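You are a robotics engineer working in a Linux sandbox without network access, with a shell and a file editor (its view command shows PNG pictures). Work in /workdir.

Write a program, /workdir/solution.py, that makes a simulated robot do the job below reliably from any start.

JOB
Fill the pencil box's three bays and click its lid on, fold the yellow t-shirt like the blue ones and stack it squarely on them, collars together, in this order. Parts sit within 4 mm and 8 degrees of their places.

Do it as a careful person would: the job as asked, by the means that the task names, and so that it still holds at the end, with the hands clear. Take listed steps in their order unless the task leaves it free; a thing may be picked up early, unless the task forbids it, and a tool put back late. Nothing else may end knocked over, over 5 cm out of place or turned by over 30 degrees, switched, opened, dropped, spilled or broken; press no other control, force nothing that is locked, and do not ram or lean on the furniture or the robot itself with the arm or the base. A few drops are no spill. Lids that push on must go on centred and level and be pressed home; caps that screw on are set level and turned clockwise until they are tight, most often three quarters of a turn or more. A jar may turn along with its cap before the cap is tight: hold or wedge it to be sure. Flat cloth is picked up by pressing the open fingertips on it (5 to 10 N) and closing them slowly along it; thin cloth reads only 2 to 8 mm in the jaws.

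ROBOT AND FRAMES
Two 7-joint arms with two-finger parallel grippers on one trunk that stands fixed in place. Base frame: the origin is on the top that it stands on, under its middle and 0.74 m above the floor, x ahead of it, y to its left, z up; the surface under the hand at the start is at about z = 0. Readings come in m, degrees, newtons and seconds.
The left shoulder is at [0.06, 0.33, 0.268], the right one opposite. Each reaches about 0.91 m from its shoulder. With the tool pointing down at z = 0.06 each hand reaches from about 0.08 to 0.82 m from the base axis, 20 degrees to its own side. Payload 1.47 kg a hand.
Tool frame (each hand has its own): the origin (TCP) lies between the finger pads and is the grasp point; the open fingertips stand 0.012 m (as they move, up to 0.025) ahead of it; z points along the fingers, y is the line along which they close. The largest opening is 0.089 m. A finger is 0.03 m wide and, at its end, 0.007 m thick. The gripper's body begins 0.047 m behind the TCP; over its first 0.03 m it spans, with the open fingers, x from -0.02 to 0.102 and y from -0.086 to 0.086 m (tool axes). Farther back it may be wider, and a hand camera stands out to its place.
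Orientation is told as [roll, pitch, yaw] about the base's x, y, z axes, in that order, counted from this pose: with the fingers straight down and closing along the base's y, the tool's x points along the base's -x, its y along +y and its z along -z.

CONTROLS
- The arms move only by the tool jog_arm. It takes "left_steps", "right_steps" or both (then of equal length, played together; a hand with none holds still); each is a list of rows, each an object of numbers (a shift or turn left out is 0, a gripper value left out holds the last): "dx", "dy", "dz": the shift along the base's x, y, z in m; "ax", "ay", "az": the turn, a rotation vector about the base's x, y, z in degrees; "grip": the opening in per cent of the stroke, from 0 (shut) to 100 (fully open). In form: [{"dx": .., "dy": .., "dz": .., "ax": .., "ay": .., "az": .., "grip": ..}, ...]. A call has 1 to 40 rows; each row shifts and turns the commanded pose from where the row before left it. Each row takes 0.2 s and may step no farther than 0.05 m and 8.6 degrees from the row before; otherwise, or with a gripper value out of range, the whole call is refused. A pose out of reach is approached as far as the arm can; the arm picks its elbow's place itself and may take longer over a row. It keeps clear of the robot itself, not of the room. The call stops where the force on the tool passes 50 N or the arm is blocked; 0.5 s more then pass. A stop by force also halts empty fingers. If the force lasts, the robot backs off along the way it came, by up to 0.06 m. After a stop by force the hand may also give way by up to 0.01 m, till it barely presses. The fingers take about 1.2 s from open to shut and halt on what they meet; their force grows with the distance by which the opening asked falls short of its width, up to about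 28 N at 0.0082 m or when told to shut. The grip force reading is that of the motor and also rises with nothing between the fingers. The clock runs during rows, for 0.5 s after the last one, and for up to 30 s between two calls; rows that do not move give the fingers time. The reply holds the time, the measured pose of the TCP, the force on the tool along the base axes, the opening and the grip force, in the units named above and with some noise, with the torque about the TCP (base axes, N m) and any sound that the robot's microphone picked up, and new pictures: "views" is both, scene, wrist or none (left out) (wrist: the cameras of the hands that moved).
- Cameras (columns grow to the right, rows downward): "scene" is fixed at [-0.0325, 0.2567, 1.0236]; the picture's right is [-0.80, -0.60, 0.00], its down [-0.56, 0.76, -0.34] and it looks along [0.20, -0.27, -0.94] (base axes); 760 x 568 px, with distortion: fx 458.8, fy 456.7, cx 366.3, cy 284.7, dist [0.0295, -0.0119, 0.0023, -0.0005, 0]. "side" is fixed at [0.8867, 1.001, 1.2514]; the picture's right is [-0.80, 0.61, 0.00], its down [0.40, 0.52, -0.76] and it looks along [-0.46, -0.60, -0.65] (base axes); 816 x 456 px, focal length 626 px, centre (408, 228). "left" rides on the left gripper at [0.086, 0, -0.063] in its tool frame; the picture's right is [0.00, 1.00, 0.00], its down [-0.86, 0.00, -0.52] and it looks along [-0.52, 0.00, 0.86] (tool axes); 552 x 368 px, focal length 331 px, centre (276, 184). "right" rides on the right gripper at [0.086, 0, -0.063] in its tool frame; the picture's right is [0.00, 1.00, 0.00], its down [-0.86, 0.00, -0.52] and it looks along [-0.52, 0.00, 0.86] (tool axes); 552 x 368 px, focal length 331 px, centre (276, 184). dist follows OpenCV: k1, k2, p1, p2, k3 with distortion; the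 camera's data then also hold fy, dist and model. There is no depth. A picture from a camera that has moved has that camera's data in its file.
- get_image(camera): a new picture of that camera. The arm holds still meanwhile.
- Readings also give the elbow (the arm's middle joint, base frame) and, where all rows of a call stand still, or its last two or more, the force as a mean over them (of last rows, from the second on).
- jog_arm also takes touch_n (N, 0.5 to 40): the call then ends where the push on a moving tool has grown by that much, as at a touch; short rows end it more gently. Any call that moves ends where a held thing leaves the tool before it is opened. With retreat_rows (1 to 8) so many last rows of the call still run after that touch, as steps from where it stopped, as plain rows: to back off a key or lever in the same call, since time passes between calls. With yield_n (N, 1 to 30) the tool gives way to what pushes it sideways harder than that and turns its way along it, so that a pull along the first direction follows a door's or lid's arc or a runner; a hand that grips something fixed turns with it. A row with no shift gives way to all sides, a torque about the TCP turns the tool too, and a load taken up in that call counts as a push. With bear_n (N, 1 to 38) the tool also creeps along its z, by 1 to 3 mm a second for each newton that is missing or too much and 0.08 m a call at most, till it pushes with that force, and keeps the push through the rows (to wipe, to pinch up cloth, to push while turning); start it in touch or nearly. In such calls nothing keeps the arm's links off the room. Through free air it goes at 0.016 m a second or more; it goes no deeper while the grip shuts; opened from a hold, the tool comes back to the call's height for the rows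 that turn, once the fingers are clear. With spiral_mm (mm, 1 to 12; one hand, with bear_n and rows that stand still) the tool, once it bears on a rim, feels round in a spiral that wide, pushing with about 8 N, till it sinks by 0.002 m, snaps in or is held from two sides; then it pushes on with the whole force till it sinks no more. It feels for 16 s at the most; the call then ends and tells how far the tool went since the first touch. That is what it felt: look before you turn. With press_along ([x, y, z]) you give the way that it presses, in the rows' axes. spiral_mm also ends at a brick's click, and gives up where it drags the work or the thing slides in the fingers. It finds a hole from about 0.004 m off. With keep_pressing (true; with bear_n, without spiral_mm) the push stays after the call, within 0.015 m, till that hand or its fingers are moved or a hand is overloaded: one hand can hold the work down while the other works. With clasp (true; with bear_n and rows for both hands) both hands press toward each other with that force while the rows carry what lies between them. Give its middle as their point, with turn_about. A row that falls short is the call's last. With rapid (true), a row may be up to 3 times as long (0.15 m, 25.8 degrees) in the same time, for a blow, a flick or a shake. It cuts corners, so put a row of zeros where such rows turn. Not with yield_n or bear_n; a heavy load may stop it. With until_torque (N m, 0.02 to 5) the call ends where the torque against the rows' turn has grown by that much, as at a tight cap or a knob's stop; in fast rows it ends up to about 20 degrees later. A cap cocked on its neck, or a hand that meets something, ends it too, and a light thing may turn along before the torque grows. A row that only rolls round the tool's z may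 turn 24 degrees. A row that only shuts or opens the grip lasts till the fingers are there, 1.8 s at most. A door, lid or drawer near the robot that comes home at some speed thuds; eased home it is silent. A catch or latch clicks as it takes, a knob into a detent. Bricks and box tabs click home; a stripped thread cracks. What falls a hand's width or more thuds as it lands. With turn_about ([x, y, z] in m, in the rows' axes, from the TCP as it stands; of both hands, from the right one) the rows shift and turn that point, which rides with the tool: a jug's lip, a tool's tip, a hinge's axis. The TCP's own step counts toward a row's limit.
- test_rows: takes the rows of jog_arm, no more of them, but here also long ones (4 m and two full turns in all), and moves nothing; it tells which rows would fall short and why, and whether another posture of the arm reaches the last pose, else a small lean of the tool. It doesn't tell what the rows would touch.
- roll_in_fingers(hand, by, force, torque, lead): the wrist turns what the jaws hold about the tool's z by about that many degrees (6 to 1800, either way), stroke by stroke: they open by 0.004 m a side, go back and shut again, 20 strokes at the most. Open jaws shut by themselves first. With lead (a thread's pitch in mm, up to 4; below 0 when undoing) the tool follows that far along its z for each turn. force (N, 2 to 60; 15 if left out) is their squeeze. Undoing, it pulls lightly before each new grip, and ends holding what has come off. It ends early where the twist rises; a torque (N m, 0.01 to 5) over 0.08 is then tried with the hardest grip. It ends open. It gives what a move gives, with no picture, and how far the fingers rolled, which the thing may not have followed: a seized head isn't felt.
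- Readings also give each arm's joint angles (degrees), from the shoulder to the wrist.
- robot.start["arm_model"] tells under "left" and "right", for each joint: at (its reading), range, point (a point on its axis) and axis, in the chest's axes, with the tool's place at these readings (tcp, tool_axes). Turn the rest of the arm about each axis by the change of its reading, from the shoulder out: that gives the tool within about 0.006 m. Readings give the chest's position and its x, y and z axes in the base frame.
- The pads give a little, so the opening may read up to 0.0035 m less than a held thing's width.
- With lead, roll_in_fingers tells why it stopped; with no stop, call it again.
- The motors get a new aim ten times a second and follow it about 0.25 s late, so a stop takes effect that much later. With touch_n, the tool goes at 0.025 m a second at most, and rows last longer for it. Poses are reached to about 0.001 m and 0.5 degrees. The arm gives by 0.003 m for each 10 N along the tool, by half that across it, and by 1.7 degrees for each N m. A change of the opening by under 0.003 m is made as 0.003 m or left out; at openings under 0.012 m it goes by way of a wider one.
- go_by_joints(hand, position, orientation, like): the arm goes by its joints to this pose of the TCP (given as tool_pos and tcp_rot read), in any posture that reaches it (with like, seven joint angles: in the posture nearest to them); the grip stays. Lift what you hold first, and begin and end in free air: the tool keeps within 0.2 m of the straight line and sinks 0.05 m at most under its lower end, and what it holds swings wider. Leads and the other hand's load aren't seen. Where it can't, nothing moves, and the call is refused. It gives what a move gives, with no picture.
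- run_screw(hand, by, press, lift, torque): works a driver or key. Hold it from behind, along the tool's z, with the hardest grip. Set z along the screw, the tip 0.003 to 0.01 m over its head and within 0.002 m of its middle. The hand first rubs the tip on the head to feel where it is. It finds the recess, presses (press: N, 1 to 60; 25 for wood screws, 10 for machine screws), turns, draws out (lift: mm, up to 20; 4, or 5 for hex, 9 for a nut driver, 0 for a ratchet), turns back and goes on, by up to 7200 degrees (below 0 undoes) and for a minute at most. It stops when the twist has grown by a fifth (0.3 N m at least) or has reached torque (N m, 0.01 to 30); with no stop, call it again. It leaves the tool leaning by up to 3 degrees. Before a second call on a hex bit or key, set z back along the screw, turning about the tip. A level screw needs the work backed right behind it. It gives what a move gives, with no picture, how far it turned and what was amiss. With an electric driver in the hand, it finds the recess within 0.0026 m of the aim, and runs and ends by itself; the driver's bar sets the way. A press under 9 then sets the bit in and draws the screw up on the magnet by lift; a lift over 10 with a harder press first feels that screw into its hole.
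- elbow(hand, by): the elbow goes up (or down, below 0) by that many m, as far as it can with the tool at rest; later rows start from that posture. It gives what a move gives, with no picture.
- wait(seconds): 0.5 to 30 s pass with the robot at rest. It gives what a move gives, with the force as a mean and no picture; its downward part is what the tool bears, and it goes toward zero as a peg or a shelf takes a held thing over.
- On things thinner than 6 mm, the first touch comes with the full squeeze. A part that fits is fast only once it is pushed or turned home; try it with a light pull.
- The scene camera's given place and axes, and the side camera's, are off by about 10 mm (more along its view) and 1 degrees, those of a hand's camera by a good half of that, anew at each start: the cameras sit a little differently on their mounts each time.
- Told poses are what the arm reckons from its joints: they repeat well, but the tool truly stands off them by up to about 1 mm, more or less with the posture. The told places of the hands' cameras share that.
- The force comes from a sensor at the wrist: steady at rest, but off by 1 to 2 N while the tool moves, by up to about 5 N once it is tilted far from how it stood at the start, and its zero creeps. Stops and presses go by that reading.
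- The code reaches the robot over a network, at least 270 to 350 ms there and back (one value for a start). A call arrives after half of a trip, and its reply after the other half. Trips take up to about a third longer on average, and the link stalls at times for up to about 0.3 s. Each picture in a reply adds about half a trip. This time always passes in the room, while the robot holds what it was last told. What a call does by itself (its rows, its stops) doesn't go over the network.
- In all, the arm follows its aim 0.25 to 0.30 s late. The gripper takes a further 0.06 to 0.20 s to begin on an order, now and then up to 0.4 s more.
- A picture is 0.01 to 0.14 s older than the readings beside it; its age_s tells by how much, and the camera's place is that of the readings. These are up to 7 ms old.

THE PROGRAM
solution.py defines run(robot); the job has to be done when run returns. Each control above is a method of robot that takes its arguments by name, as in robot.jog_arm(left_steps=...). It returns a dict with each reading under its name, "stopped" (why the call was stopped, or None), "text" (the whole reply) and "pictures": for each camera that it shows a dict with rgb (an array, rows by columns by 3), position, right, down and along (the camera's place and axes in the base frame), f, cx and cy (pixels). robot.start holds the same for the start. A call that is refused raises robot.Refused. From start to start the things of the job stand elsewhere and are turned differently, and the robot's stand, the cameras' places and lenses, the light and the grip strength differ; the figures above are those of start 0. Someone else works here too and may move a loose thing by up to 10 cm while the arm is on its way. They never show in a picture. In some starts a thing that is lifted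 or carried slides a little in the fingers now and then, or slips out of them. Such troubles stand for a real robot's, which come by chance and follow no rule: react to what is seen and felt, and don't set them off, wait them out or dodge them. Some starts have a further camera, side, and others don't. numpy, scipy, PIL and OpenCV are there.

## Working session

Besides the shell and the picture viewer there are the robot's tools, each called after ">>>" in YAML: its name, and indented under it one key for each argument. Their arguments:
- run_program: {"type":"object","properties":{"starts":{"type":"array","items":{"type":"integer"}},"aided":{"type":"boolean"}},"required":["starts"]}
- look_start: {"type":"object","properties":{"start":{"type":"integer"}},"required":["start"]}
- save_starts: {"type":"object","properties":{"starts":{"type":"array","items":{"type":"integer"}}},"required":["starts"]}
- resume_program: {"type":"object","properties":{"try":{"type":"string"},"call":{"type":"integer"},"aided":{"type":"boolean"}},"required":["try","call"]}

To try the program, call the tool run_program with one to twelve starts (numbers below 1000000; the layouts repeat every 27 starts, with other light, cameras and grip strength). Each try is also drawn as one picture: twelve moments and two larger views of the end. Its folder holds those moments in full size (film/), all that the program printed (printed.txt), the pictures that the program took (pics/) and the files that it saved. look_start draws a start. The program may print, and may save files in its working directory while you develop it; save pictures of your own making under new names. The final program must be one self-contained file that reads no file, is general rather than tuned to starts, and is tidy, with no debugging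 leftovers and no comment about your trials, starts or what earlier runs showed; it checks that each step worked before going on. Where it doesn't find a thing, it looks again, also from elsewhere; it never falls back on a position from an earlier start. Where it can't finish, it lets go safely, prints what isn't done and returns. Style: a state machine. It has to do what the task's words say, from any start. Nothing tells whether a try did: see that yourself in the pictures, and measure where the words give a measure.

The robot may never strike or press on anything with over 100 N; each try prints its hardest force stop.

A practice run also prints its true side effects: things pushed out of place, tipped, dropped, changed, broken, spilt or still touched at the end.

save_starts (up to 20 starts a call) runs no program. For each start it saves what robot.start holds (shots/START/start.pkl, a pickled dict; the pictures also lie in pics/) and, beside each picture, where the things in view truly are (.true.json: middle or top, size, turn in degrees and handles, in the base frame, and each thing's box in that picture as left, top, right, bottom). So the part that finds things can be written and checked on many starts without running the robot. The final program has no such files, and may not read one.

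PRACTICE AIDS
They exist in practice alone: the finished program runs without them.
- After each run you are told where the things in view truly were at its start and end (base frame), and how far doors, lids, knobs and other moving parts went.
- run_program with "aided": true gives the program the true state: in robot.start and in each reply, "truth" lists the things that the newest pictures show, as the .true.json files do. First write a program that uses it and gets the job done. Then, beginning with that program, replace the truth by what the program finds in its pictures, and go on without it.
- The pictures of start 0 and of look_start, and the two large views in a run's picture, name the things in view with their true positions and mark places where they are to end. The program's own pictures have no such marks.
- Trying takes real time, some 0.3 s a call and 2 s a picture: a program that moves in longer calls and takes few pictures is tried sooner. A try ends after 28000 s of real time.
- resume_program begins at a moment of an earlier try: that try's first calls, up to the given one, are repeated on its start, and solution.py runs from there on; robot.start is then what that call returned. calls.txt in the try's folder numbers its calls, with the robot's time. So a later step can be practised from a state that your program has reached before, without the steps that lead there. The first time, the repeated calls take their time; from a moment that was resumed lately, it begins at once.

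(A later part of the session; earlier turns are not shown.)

>>> run_program:
  starts: [31,50,39,40,44,26,27,33,45,51,48,42]
  aided: true

```text
start 31: the program ran to its end; ended at 321 s after 214 calls; force stops 0; side effects: none; picture: runs/012_start31/film.png
truly, at the start (base frame, m): pencil box middle [0.295, 0.096, 0.007], turned 136.0 degrees; flat highlighter middle [0.244, -0.025, 0.014], turned 135.0 degrees; small glue stick middle [0.234, -0.085, 0.016], turned 135.0 degrees; school eraser middle [0.335, -0.057, 0.011], turned -130.0 degrees; pencil box lid middle [0.166, -0.103, 0.019], turned 135.0 degrees; yellow t-shirt middle [-0.043, 0.179, 0.032], its own corners (two of the hem, then the upper outer ends) [[0.013, 0.235, 0.001], [-0.035, 0.181, 0.001], [-0.145, 0.22, 0.001], [0.049, 0.158, 0.001]], the middle of its top edge [-0.121, 0.141, 0.005], 21% lying open; school things board middle [0.202, -0.067, 0.006], turned 135.0 degrees
truly, at the end (base frame, m): pencil box middle [0.297, 0.095, 0.007], turned 136.0 degrees; flat highlighter middle [0.288, 0.086, 0.012], turned 136.0 degrees; small glue stick middle [0.322, 0.088, 0.014], turned 136.0 degrees; school eraser middle [0.335, -0.057, 0.011], turned -130.0 degrees; pencil box lid middle [0.297, 0.096, 0.018], turned 136.0 degrees; yellow t-shirt middle [-0.043, 0.179, 0.032], its own corners (two of the hem, then the upper outer ends) [[0.013, 0.235, 0.001], [-0.035, 0.181, 0.001], [-0.145, 0.22, 0.001], [0.049, 0.158, 0.001]], the middle of its top edge [-0.121, 0.141, 0.005], 21% lying open; school things board middle [0.2, -0.069, 0.006], turned 135.0 degrees

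start 50: the program ran to its end; ended at 285 s after 179 calls; force stops 0; side effects: none; picture: runs/012_start50/film.png
truly, at the start (base frame, m): pencil box middle [0.306, 0.086, 0.007], turned 133.0 degrees; flat highlighter middle [0.245, -0.026, 0.014], turned 130.0 degrees; small glue stick middle [0.229, -0.085, 0.016], turned 130.0 degrees; school eraser middle [0.102, 0.02, 0.008], turned 62.0 degrees; pencil box lid middle [0.161, -0.096, 0.019], turned 130.0 degrees; yellow t-shirt middle [-0.056, 0.167, 0.032], its own corners (two of the hem, then the upper outer ends) [[0.008, 0.213, 0.001], [-0.049, 0.167, 0.001], [-0.151, 0.223, 0.001], [0.031, 0.132, 0.001]], the middle of its top edge [-0.139, 0.14, 0.005], 21% lying open; school things board middle [0.199, -0.064, 0.006], turned 130.0 degrees
truly, at the end (base frame, m): pencil box middle [0.312, 0.087, 0.007], turned 134.0 degrees; flat highlighter middle [0.303, 0.078, 0.012], turned 134.0 degrees; small glue stick middle [0.337, 0.078, 0.014], turned 133.0 degrees; school eraser middle [0.102, 0.02, 0.008], turned 62.0 degrees; pencil box lid middle [0.312, 0.087, 0.017], turned 134.0 degrees; yellow t-shirt middle [-0.056, 0.167, 0.032], its own corners (two of the hem, then the upper outer ends) [[0.008, 0.213, 0.001], [-0.049, 0.167, 0.001], [-0.151, 0.223, 0.001], [0.031, 0.132, 0.001]], the middle of its top edge [-0.139, 0.14, 0.005], 21% lying open; school things board middle [0.199, -0.064, 0.006], turned 130.0 degrees

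start 39: the program ran to its end; ended at 347 s after 215 calls; force stops 0; side effects: none; picture: runs/012_start39/film.png
truly, at the start (base frame, m): pencil box middle [0.257, 0.474, 0.007], turned -124.0 degrees; flat highlighter middle [0.314, 0.384, 0.014], turned -140.0 degrees; small glue stick middle [0.373, 0.369, 0.016], turned -140.0 degrees; school eraser middle [0.117, 0.459, 0.008], turned -4.0 degrees; pencil box lid middle [0.385, 0.3, 0.019], turned -140.0 degrees; yellow t-shirt middle [0.143, 0.033, 0.032], its own corners (two of the hem, then the upper outer ends) [[0.103, 0.102, 0.001], [0.143, 0.041, 0.001], [0.079, -0.056, 0.001], [0.186, 0.118, 0.001]], the middle of its top edge [0.162, -0.052, 0.005], 20% lying open
truly, at the end (base frame, m): pencil box middle [0.257, 0.476, 0.007], turned -123.0 degrees; flat highlighter middle [0.267, 0.469, 0.012], turned -123.0 degrees; small glue stick middle [0.261, 0.504, 0.014], turned -123.0 degrees; school eraser middle [0.164, 0.456, 0.008], turned -4.0 degrees; pencil box lid middle [0.257, 0.476, 0.017], turned -123.0 degrees; yellow t-shirt middle [0.143, 0.033, 0.032], its own corners (two of the hem, then the upper outer ends) [[0.103, 0.102, 0.001], [0.143, 0.041, 0.001], [0.079, -0.056, 0.001], [0.186, 0.118, 0.001]], the middle of its top edge [0.162, -0.052, 0.005], 20% lying open; school things board middle [0.354, 0.337, 0.006], turned -140.0 degrees

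start 40: the program ran to its end; ended at 331 s after 200 calls; force stops 0; side effects: none; picture: runs/012_start40/film.png
truly, at the start (base frame, m): pencil box middle [0.199, 0.456, 0.007], turned -115.0 degrees; flat highlighter middle [0.308, 0.385, 0.014], turned -135.0 degrees; small glue stick middle [0.368, 0.375, 0.016], turned -135.0 degrees; school eraser middle [0.346, 0.17, 0.008], turned -163.0 degrees; pencil box lid middle [0.385, 0.308, 0.019], turned -135.0 degrees; yellow t-shirt middle [0.135, 0.065, 0.032], its own corners (two of the hem, then the upper outer ends) [[0.088, 0.13, 0.001], [0.134, 0.073, 0.001], [0.078, -0.029, 0.001], [0.17, 0.153, 0.001]], the middle of its top edge [0.161, -0.018, 0.005], 21% lying open; school things board middle [0.35, 0.343, 0.006], turned -135.0 degrees
truly, at the end (base frame, m): pencil box middle [0.197, 0.455, 0.007], turned -115.0 degrees; flat highlighter middle [0.208, 0.45, 0.012], turned -115.0 degrees; small glue stick middle [0.195, 0.482, 0.014], turned -115.0 degrees; school eraser middle [0.346, 0.17, 0.008], turned -163.0 degrees; pencil box lid middle [0.197, 0.455, 0.017], turned -115.0 degrees; yellow t-shirt middle [0.135, 0.065, 0.032], its own corners (two of the hem, then the upper outer ends) [[0.088, 0.13, 0.001], [0.134, 0.073, 0.001], [0.078, -0.029, 0.001], [0.17, 0.153, 0.001]], the middle of its top edge [0.161, -0.018, 0.005], 21% lying open; school things board middle [0.35, 0.343, 0.006], turned -135.0 degrees
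truly, parts that move: pedal bin lid turns from 0 (shut) to 94 (open) degrees: -0 at the start, -0 to -0 on the way, -0 at the end

start 44: the program ran to its end; ended at 317 s after 191 calls; force stops 0; side effects: none; picture: runs/012_start44/film.png
truly, at the start (base frame, m): pencil box middle [0.198, 0.426, 0.007], turned -118.0 degrees; flat highlighter middle [0.316, 0.381, 0.014], turned -135.0 degrees; small glue stick middle [0.376, 0.37, 0.016], turned -135.0 degrees; school eraser middle [0.256, 0.218, 0.008], turned 39.0 degrees; pencil box lid middle [0.393, 0.303, 0.019], turned -135.0 degrees; yellow t-shirt middle [0.131, 0.034, 0.032], its own corners (two of the hem, then the upper outer ends) [[0.067, 0.081, 0.001], [0.128, 0.041, 0.001], [0.105, -0.073, 0.001], [0.138, 0.128, 0.001]], the middle of its top edge [0.18, -0.037, 0.005], 20% lying open; school things board middle [0.358, 0.339, 0.006], turned -135.0 degrees
truly, at the end (base frame, m): pencil box middle [0.197, 0.428, 0.007], turned -118.0 degrees; flat highlighter middle [0.208, 0.423, 0.012], turned -118.0 degrees; small glue stick middle [0.197, 0.455, 0.014], turned -118.0 degrees; school eraser middle [0.256, 0.218, 0.008], turned 39.0 degrees; pencil box lid middle [0.197, 0.428, 0.017], turned -118.0 degrees; yellow t-shirt middle [0.131, 0.034, 0.032], its own corners (two of the hem, then the upper outer ends) [[0.067, 0.081, 0.001], [0.128, 0.041, 0.001], [0.105, -0.073, 0.001], [0.138, 0.128, 0.001]], the middle of its top edge [0.18, -0.037, 0.005], 20% lying open; school things board middle [0.358, 0.339, 0.006], turned -135.0 degrees
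truly, parts that move: pedal bin lid turns from 0 (shut) to 94 (open) degrees: -0 at the start, -0 to -0 on the way, -0 at the end

start 26: the program ran to its end; ended at 376 s after 252 calls; force stops 0; side effects: none; picture: runs/012_start26/film.png
truly, at the start (base frame, m): pencil box middle [0.293, 0.501, 0.007], turned -150.0 degrees; flat highlighter middle [0.204, 0.523, 0.008], turned 40.0 degrees; small glue stick middle [0.438, 0.446, 0.016], turned -135.0 degrees; school eraser middle [0.6, 0.401, 0.008], turned 77.0 degrees; pencil box lid middle [0.456, 0.378, 0.019], turned -135.0 degrees; yellow t-shirt middle [0.208, 0.117, 0.032], its own corners (two of the hem, then the upper outer ends) [[0.156, 0.177, 0.001], [0.207, 0.125, 0.001], [0.159, 0.018, 0.001], [0.236, 0.207, 0.001]], the middle of its top edge [0.24, 0.036, 0.005], 20% lying open
truly, at the end (base frame, m): pencil box middle [0.29, 0.504, 0.007], turned -151.0 degrees; flat highlighter middle [0.297, 0.493, 0.012], turned 30.0 degrees; small glue stick middle [0.305, 0.527, 0.014], turned -151.0 degrees; school eraser middle [0.249, 0.494, 0.012], turned 31.0 degrees; pencil box lid middle [0.458, 0.378, 0.019], turned -136.0 degrees; yellow t-shirt middle [0.208, 0.117, 0.032], its own corners (two of the hem, then the upper outer ends) [[0.156, 0.177, 0.001], [0.207, 0.125, 0.001], [0.159, 0.018, 0.001], [0.236, 0.207, 0.001]], the middle of its top edge [0.24, 0.036, 0.005], 20% lying open; school things board middle [0.422, 0.413, 0.006], turned -135.0 degrees

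start 27: the program ran to its end; ended at 306 s after 195 calls; force stops 0; side effects: none; picture: runs/012_start27/film.png
truly, at the start (base frame, m): pencil box middle [0.347, -0.022, 0.007], turned 134.0 degrees; flat highlighter middle [0.23, -0.311, 0.008], turned -16.0 degrees; small glue stick middle [0.304, -0.155, 0.016], turned 135.0 degrees; school eraser middle [0.422, -0.204, 0.008], turned 176.0 degrees; pencil box lid middle [0.237, -0.173, 0.019], turned 135.0 degrees; yellow t-shirt middle [0.015, 0.129, 0.032], its own corners (two of the hem, then the upper outer ends) [[0.068, 0.188, 0.001], [0.022, 0.131, 0.001], [-0.09, 0.164, 0.001], [0.108, 0.113, 0.001]], the middle of its top edge [-0.061, 0.086, 0.005], 20% lying open; school things board middle [0.272, -0.138, 0.006], turned 135.0 degrees
truly, at the end (base frame, m): pencil box middle [0.353, -0.02, 0.007], turned 134.0 degrees; flat highlighter middle [0.345, -0.029, 0.012], turned -46.0 degrees; small glue stick middle [0.38, -0.029, 0.014], turned 134.0 degrees; school eraser middle [0.422, -0.204, 0.008], turned 176.0 degrees; pencil box lid middle [0.353, -0.02, 0.017], turned 134.0 degrees; yellow t-shirt middle [0.015, 0.129, 0.032], its own corners (two of the hem, then the upper outer ends) [[0.068, 0.188, 0.001], [0.022, 0.131, 0.001], [-0.09, 0.164, 0.001], [0.108, 0.113, 0.001]], the middle of its top edge [-0.061, 0.086, 0.005], 20% lying open; school things board middle [0.272, -0.138, 0.006], turned 135.0 degrees

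start 33: the program ran to its end; ended at 336 s after 225 calls; force stops 0; side effects: none; picture: runs/012_start33/film.png
truly, at the start (base frame, m): pencil box middle [0.326, 0.038, 0.007], turned 130.0 degrees; flat highlighter middle [0.15, 0.045, 0.008], turned -108.0 degrees; small glue stick middle [0.269, -0.12, 0.016], turned 135.0 degrees; school eraser middle [0.343, -0.112, 0.014], turned -114.0 degrees; pencil box lid middle [0.202, -0.138, 0.019], turned 135.0 degrees; yellow t-shirt middle [-0.004, 0.153, 0.032], its own corners (two of the hem, then the upper outer ends) [[0.059, 0.202, 0.001], [0.004, 0.154, 0.001], [-0.101, 0.204, 0.001], [0.086, 0.122, 0.001]], the middle of its top edge [-0.085, 0.123, 0.005], 20% lying open; school things board middle [0.237, -0.102, 0.006], turned 135.0 degrees
truly, at the end (base frame, m): pencil box middle [0.33, 0.036, 0.007], turned 130.0 degrees; flat highlighter middle [0.296, 0.011, 0.008], turned -50.0 degrees; small glue stick middle [0.356, 0.025, 0.014], turned 130.0 degrees; school eraser middle [0.343, -0.112, 0.014], turned -114.0 degrees; pencil box lid middle [0.33, 0.036, 0.017], turned 130.0 degrees; yellow t-shirt middle [-0.004, 0.153, 0.032], its own corners (two of the hem, then the upper outer ends) [[0.059, 0.202, 0.001], [0.004, 0.154, 0.001], [-0.101, 0.204, 0.001], [0.086, 0.122, 0.001]], the middle of its top edge [-0.085, 0.123, 0.005], 20% lying open; school things board middle [0.237, -0.102, 0.006], turned 135.0 degrees

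start 45: the program ran to its end; ended at 330 s after 213 calls; force stops 0; side effects: none; picture: runs/012_start45/film.png
truly, at the start (base frame, m): pencil box middle [0.348, 0.047, 0.007], turned 137.0 degrees; flat highlighter middle [0.167, 0.052, 0.008], turned -133.0 degrees; small glue stick middle [0.234, -0.085, 0.016], turned 135.0 degrees; school eraser middle [0.173, -0.022, 0.014], turned 135.0 degrees; pencil box lid middle [0.166, -0.102, 0.019], turned 135.0 degrees; yellow t-shirt middle [-0.067, 0.174, 0.032], its own corners (two of the hem, then the upper outer ends) [[-0.016, 0.235, 0.001], [-0.06, 0.176, 0.001], [-0.173, 0.205, 0.001], [0.026, 0.161, 0.001]], the middle of its top edge [-0.142, 0.128, 0.005], 20% lying open; school things board middle [0.202, -0.067, 0.006], turned 135.0 degrees
truly, at the end (base frame, m): pencil box middle [0.348, 0.046, 0.007], turned 138.0 degrees; flat highlighter middle [0.34, 0.037, 0.012], turned 138.0 degrees; small glue stick middle [0.375, 0.039, 0.014], turned 138.0 degrees; school eraser middle [0.173, -0.022, 0.014], turned 135.0 degrees; pencil box lid middle [0.348, 0.046, 0.017], turned 138.0 degrees; yellow t-shirt middle [-0.067, 0.174, 0.032], its own corners (two of the hem, then the upper outer ends) [[-0.016, 0.235, 0.001], [-0.06, 0.176, 0.001], [-0.173, 0.205, 0.001], [0.026, 0.161, 0.001]], the middle of its top edge [-0.142, 0.128, 0.005], 20% lying open; school things board middle [0.201, -0.067, 0.006], turned 135.0 degrees

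start 51: the program ran to its end; ended at 269 s after 182 calls; force stops 0; side effects: none; picture: runs/012_start51/film.png
truly, at the start (base frame, m): pencil box middle [0.301, 0.1, 0.007], turned 129.0 degrees; flat highlighter middle [0.274, -0.034, 0.014], turned -75.0 degrees; small glue stick middle [0.23, -0.083, 0.016], turned 134.0 degrees; school eraser middle [0.171, -0.019, 0.014], turned 134.0 degrees; pencil box lid middle [0.163, -0.099, 0.019], turned 134.0 degrees; yellow t-shirt middle [-0.056, 0.145, 0.032], its own corners (two of the hem, then the upper outer ends) [[0.012, 0.187, 0.001], [-0.048, 0.145, 0.001], [-0.146, 0.208, 0.001], [0.03, 0.104, 0.001]], the middle of its top edge [-0.14, 0.125, 0.005], 21% lying open; school things board middle [0.199, -0.065, 0.006], turned 134.0 degrees
truly, at the end (base frame, m): pencil box middle [0.304, 0.1, 0.007], turned 129.0 degrees; flat highlighter middle [0.295, 0.092, 0.012], turned -51.0 degrees; small glue stick middle [0.23, -0.083, 0.016], turned 134.0 degrees; school eraser middle [0.171, -0.019, 0.014], turned 134.0 degrees; pencil box lid middle [0.304, 0.1, 0.017], turned 129.0 degrees; yellow t-shirt middle [-0.056, 0.145, 0.032], its own corners (two of the hem, then the upper outer ends) [[0.012, 0.187, 0.001], [-0.048, 0.145, 0.001], [-0.146, 0.208, 0.001], [0.03, 0.104, 0.001]], the middle of its top edge [-0.14, 0.125, 0.005], 21% lying open; school things board middle [0.199, -0.065, 0.006], turned 134.0 degrees

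start 48: the program ran to its end; ended at 301 s after 190 calls; force stops 0; side effects: none; picture: runs/012_start48/film.png
truly, at the start (base frame, m): pencil box middle [0.335, 0.045, 0.007], turned 148.0 degrees; flat highlighter middle [0.239, -0.021, 0.014], turned 136.0 degrees; small glue stick middle [0.229, -0.081, 0.016], turned 136.0 degrees; school eraser middle [0.175, -0.296, 0.008], turned 168.0 degrees; pencil box lid middle [0.162, -0.1, 0.019], turned 136.0 degrees; yellow t-shirt middle [-0.068, 0.156, 0.032], its own corners (two of the hem, then the upper outer ends) [[-0.001, 0.198, 0.001], [-0.061, 0.157, 0.001], [-0.159, 0.22, 0.001], [0.017, 0.115, 0.001]], the middle of its top edge [-0.153, 0.137, 0.005], 20% lying open; school things board middle [0.197, -0.064, 0.006], turned 136.0 degrees
truly, at the end (base frame, m): pencil box middle [0.339, 0.045, 0.007], turned 148.0 degrees; flat highlighter middle [0.333, 0.035, 0.012], turned 148.0 degrees; small glue stick middle [0.367, 0.044, 0.014], turned 148.0 degrees; school eraser middle [0.175, -0.296, 0.008], turned 168.0 degrees; pencil box lid middle [0.339, 0.045, 0.017], turned 148.0 degrees; yellow t-shirt middle [-0.068, 0.156, 0.032], its own corners (two of the hem, then the upper outer ends) [[-0.001, 0.198, 0.001], [-0.061, 0.157, 0.001], [-0.159, 0.22, 0.001], [0.017, 0.115, 0.001]], the middle of its top edge [-0.153, 0.137, 0.005], 20% lying open; school things board middle [0.197, -0.064, 0.006], turned 136.0 degrees

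start 42: the program ran to its end; ended at 316 s after 205 calls; force stops 0; side effects: none; picture: runs/012_start42/film.png
truly, at the start (base frame, m): pencil box middle [0.281, 0.055, 0.007], turned 133.0 degrees; flat highlighter middle [0.389, 0.055, 0.008], turned -53.0 degrees; small glue stick middle [0.232, -0.079, 0.016], turned 137.0 degrees; school eraser middle [0.388, -0.105, 0.008], turned 15.0 degrees; pencil box lid middle [0.165, -0.099, 0.019], turned 137.0 degrees; yellow t-shirt middle [-0.1, 0.184, 0.032], its own corners (two of the hem, then the upper outer ends) [[-0.032, 0.224, 0.001], [-0.093, 0.184, 0.001], [-0.189, 0.25, 0.001], [-0.017, 0.14, 0.001]], the middle of its top edge [-0.186, 0.167, 0.005], 20% lying open; school things board middle [0.199, -0.063, 0.006], turned 137.0 degrees
truly, at the end (base frame, m): pencil box middle [0.286, 0.057, 0.007], turned 133.0 degrees; flat highlighter middle [0.277, 0.048, 0.012], turned -47.0 degrees; small glue stick middle [0.312, 0.048, 0.014], turned 133.0 degrees; school eraser middle [0.388, -0.105, 0.008], turned 15.0 degrees; pencil box lid middle [0.286, 0.057, 0.017], turned 133.0 degrees; yellow t-shirt middle [-0.1, 0.184, 0.032], its own corners (two of the hem, then the upper outer ends) [[-0.032, 0.224, 0.001], [-0.093, 0.184, 0.001], [-0.189, 0.25, 0.001], [-0.017, 0.14, 0.001]], the middle of its top edge [-0.186, 0.167, 0.005], 20% lying open; school things board middle [0.199, -0.063, 0.006], turned 137.0 degrees
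truly, parts that move: pedal bin lid turns from 0 (shut) to 94 (open) degrees: -0 at the start, -0 to -0 on the way, -0 at the end
```

```bash
cd /workdir && wc -l src/*.py exp/*.py tools/*.py && cat b.sh && cat src/00_head.py src/05_things.py src/10_view.py
```

```text
  100 src/00_head.py
   35 src/05_things.py
  108 src/10_view.py
  461 src/20_arm.py
   54 src/22_look.py
   71 src/25_stroke.py
   62 src/30_room.py
  125 src/32_box.py
   54 src/34_items.py
  271 src/40_desk.py
   51 exp/cl.py
   59 exp/dev.py
   21 exp/e1.py
   14 exp/e2.py
   24 exp/e3.py
   48 exp/e4.py
   85 exp/e5.py
   29 exp/p1.py
    6 tools/calls.py
   31 tools/cam.py
   20 tools/env.py
   30 tools/looks.py
   12 tools/m.py
   41 tools/mock.py
    9 tools/mont.py
   24 tools/nulltest.py
   18 tools/pinch.py
   19 tools/room.py
   21 tools/shots.py
   24 tools/summ.py
 1927 total
#!/bin/bash
cd /workdir; cat src/[0-8]*.py exp/dev.py "$@" > solution.py
"""Fill and close the pencil box, then fold the yellow t-shirt and stack it on the blue ones."""
from copy import copy
from functools import cached_property
from itertools import product

import cv2
import numpy as np
from scipy import ndimage, optimize
from scipy.spatial.transform import Rotation

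HANDS = ("left", "right")
UP = np.array([0.0, 0.0, 1.0])


class Setback(Exception):
    """A step did not work out; the state machine decides what follows."""


class Refusal(Setback):
    """A move cannot be made, and nothing moved."""


# ---------------------------------------------------------------- geometry

def unit(v):
    v = np.asarray(v, float)
    return v / max(np.linalg.norm(v), 1e-12)


def heading(angle):
    return np.array([np.cos(angle), np.sin(angle)])


def angle_of(v):
    return float(np.arctan2(v[1], v[0]))


def wrap(angle, period=2 * np.pi):
    return (angle + period / 2) % period - period / 2


def turn2(angle):
    c, s = np.cos(angle), np.sin(angle)
    return np.array([[c, -s], [s, c]])


def turn3(vector):
    return Rotation.from_rotvec(vector).as_matrix()


def at_height(xy, z):
    xy = np.asarray(xy, float)[..., :2]
    return np.concatenate([xy, np.broadcast_to(z, xy.shape[:-1])[..., None]], -1)


def tool_axes(camera_side, lean=(0.0, 0.0)):
    """Fingers down, the camera toward the angle camera_side, the fingertips tipped toward lean (radians)."""
    down = turn3(np.multiply.outer(camera_side, UP)) @ np.diag([1.0, -1.0, -1.0])
    return turn3(np.cross(at_height(lean, 0.0), UP)) @ down


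def twist(start, end):
    """The rotation vector from one set of axes to another."""
    return Rotation.from_matrix(end @ np.swapaxes(start, -1, -2)).as_rotvec()


def steps_between(start, end, step, turn_step):
    shift = np.linalg.norm(end[0] - start[0], axis=-1).max()
    turn = np.linalg.norm(twist(start[1], end[1]), axis=-1).max()
    return int(max(1, np.ceil(shift / step), np.ceil(turn / turn_step)))


def between(start, end, count):
    """Evenly spaced poses after start, up to and including end."""
    turn = twist(start[1], end[1])
    return [(start[0] + (end[0] - start[0]) * f, turn3(turn * f) @ start[1]) for f in np.arange(1, count + 1) / count]


def segment_distance(points, a, b):
    a, b = np.asarray(a, float), np.asarray(b, float)
    f = np.clip((points - a) @ (b - a) / max((b - a) @ (b - a), 1e-12), 0, 1)
    return np.linalg.norm(points - a - f[..., None] * (b - a), axis=-1)


class Place:
    """A position and a heading on the table."""

    def __init__(self, xy, angle):
        self.xy = np.array(xy[:2], float)
        self.angle = float(angle)

    def out(self, local):
        return self.xy + np.asarray(local, float) @ turn2(self.angle).T

    def into(self, points):
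        return (np.asarray(points, float)[..., :2] - self.xy) @ turn2(self.angle)

    def __repr__(self):
        return "(%.4f, %.4f, %.1f deg)" % (*self.xy, np.degrees(wrap(self.angle)))



# ---------------------------------------------------------------- the things of the job

class Item:
    """A rigid thing: its size, the stretch along it that has its colour, the middles of its plain ends, and how it is held."""

    def __init__(self, name, colour, size, band, ends, grip_height):
        self.name, self.colour, self.band, self.ends, self.grip_height = name, colour, band, ends, grip_height
        self.length, self.width, self.height = size
        self.span, self.turn, self.most_lean = self.width, 0.0, np.radians(27)

    def awkward_grips(self):
        """The same item as it may be held in a tight corner: low, with a steep lean, and also by its ends."""
        for span, turn in ((self.width, 0.0), (self.length, np.pi / 2)):
            if span < 0.08:
                twin = copy(self)
                twin.span, twin.turn, twin.most_lean, twin.grip_height = span, turn, np.radians(51), 0.003
                yield twin

    def footprint(self, place):
        return place.out(np.array([(-1, -1), (1, -1), (1, 1), (-1, 1)]) * [self.length / 2, self.width / 2])


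ITEMS = [Item("eraser", "green", (0.042, 0.019, 0.016), (-0.012, 0.012), [-0.0165, 0.0165], 0.009),
         Item("glue stick", "glue", (0.075, 0.019, 0.019), (-0.0375, 0.0155), [0.027], 0.0062),
         Item("highlighter", "pink", (0.122, 0.019, 0.016), (-0.061, 0.0255), [0.044], 0.0098)]
LID = Item("lid", "teal", (0.141, 0.058, 0.026), (-0.0705, 0.0705), [], 0.011)
BOARD_SIZE, BOARD_HEIGHT = 0.17, 0.006

# The pencil box in its own frame: the height of its rims, and each bay as (least x, least y, greatest x, greatest y).
RIM_HEIGHT, FLOOR_HEIGHT = 0.014, 0.003
BOX_HALF = np.array([0.0675, 0.0262])
BAYS = {"highlighter": (-0.0628, 0.0016, 0.0628, 0.0224), "eraser": (0.0184, -0.0224, 0.0628, -0.0016),
        "glue stick": (-0.0628, -0.0224, 0.0143, -0.0016)}


# ---------------------------------------------------------------- pictures

# The hand camera in the tool frame: its place, and its right, down and along axes as columns.
CAMERA_PLACE = np.array([0.087, 0.0, -0.0634])
CAMERA_AXES = np.array([[0.0, -0.855, -0.5187], [1.0, 0.0, 0.0], [0.0, -0.5187, 0.855]])

# Colours after white balance: least hue, greatest hue, least saturation.
COLOURS = {"pink": (300, 350, 0.25), "wood": (17, 35.5, 0.18), "shirt": (35.5, 52, 0.36), "glue": (42, 64, 0.42),
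           "green": (110, 166, 0.25), "teal": (166, 206, 0.24), "blue": (210, 234, 0.42)}


def picture_margin(pixels):
    """How far pixels of a hand camera lie inside the picture and away from the open fingers."""
    across, row = np.abs(pixels[..., 0] - 276), pixels[..., 1]
    fingers = np.maximum(np.maximum(105 - across, 235 - row), across - 175 - (row - 235))
    return np.minimum(np.minimum(276 - across, 184 - np.abs(row - 184)), fingers)


class View:
    """A picture and the camera that took it. mounting corrects the camera's told turn and place."""

    def __init__(self, picture, mounting=np.zeros(6)):
        self.picture, self.rgb = picture, picture["rgb"]
        told = np.array([picture["right"], picture["down"], picture["along"]], float).T
        self.axes = told @ turn3(mounting[:3])
        self.position = np.array(picture["position"]) + told @ mounting[3:]
        self.focal = np.array([picture["f"], picture.get("fy", picture["f"])])
        self.centre = np.array([picture["cx"], picture["cy"]]) - 0.5
        self.lens = np.array(picture.get("dist", np.zeros(5)), float)

    @cached_property
    def balanced(self):
        """The picture scaled so that the table is white."""
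        colours = self.rgb[::4, ::4].reshape(-1, 3) + 1.0
        colours = colours[(colours.min(1) > 0.72 * colours.max(1)) & (colours.max(1) < 250)]
        colours = np.vstack([colours, [128, 128, 128]])
        white = np.median(colours[colours.sum(1) >= np.median(colours.sum(1))], 0)
        return (cv2.GaussianBlur(self.rgb.astype(np.float32), (0, 0), 0.7) / white).astype(np.float32)

    @cached_property
    def gray(self):
        return self.balanced.mean(2)

    def mask(self, colour):
        hue, saturation, value = cv2.split(cv2.cvtColor(self.balanced, cv2.COLOR_RGB2HSV))
        low, high, least = COLOURS[colour]
        return ((hue > low) & (hue < high) & (saturation > least) & (saturation * value > 0.075)).astype(np.float32)

    def project(self, points):
        local = (np.asarray(points, float) - self.position) @ self.axes
        x, y = np.moveaxis(local[..., :2] / np.maximum(local[..., 2:], 1e-3), -1, 0)
        k1, k2, p1, p2, k3 = self.lens
        r2 = np.minimum(x * x + y * y, 1.5)
        gain = 1 + r2 * (k1 + r2 * (k2 + r2 * k3)) + np.clip(2 * (p1 * y + p2 * x), -0.1, 0.1)
        return np.stack([x * gain + p2 * r2, y * gain + p1 * r2], -1) * self.focal + self.centre

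    def rays(self, pixels):
        flat = ((np.asarray(pixels, float) - self.centre) / self.focal).reshape(-1, 1, 2)
        flat = cv2.undistortPoints(flat, np.eye(3), self.lens).reshape(np.shape(pixels))
        return at_height(flat, 1.0) @ self.axes.T

    def on_plane(self, pixels, z=0.0):
        rays = self.rays(pixels)
        return (self.position + rays * (z - self.position[2]) / np.minimum(rays[..., 2:], -1e-3))[..., :2]

    def sample(self, image, points):
        """The image's values at a 2-D array of points in the room; zero outside the picture."""
        pixels = np.clip(self.project(points), -9, 9999).astype(np.float32)
        return cv2.remap(image, pixels[..., 0], pixels[..., 1], cv2.INTER_LINEAR)

    def blobs(self, colour, z, near=None, within=0.0, step=0.002, gap=0.006):
        """Patches of a colour, as table points, biggest first; pieces closer than gap count as one."""
        points = grid_points(Place((0, 0), 0), 1.0, step) if near is None else grid_points(Place(near, 0), within, step)
        mask = self.sample(self.mask(colour), at_height(points, z)) > 0.5
        mask = cv2.morphologyEx(mask.astype(np.uint8), cv2.MORPH_OPEN, disc(0.0012 / step))
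        count, labels = cv2.connectedComponents(cv2.dilate(mask, disc(gap / 2 / step)))
        labels *= mask
        sizes = np.bincount(labels.ravel(), minlength=count)[1:]
        return [points[labels == k + 1] for k in np.argsort(-sizes)[:6]]


def disc(radius):
    return cv2.getStructuringElement(cv2.MORPH_ELLIPSE, (2 * max(int(round(radius)), 1) + 1,) * 2)


def grid_points(place, half, step):
    """A grid of table points round a place: x runs along the columns and y along the rows."""
    x, y = (np.arange(-round(h / step), round(h / step) + 1) * step for h in np.broadcast_to(half, 2))
    return place.out(np.stack(np.meshgrid(x, y), -1))


def extents(points, angle, trim=0.5):
    """The middle and the size of the points' bounds along an angle; trim per cent at each side don't count."""
    low, high = np.percentile(Place((0, 0), angle).into(points), [trim, 100 - trim], axis=0)
    return Place(turn2(angle) @ (low + high) / 2, angle), (high - low) / (1 - trim / 50)


def rectangle(points, trim=0.5):
    """The smallest rectangle round the points: its place, headed along its longer side, and its size."""
    few = points[::1 + len(points) // 4000]
    angles = np.radians(np.arange(0, 90, 3.0))
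    for spread in (3, 0):
        best = min(angles, key=lambda a: extents(few, a, trim)[1].prod())
        angles = best + np.radians(np.linspace(-spread, spread, 25))
    size = extents(points, best, trim)[1]
    return extents(points, best + np.pi / 2 * (size[1] > size[0]), trim)
```

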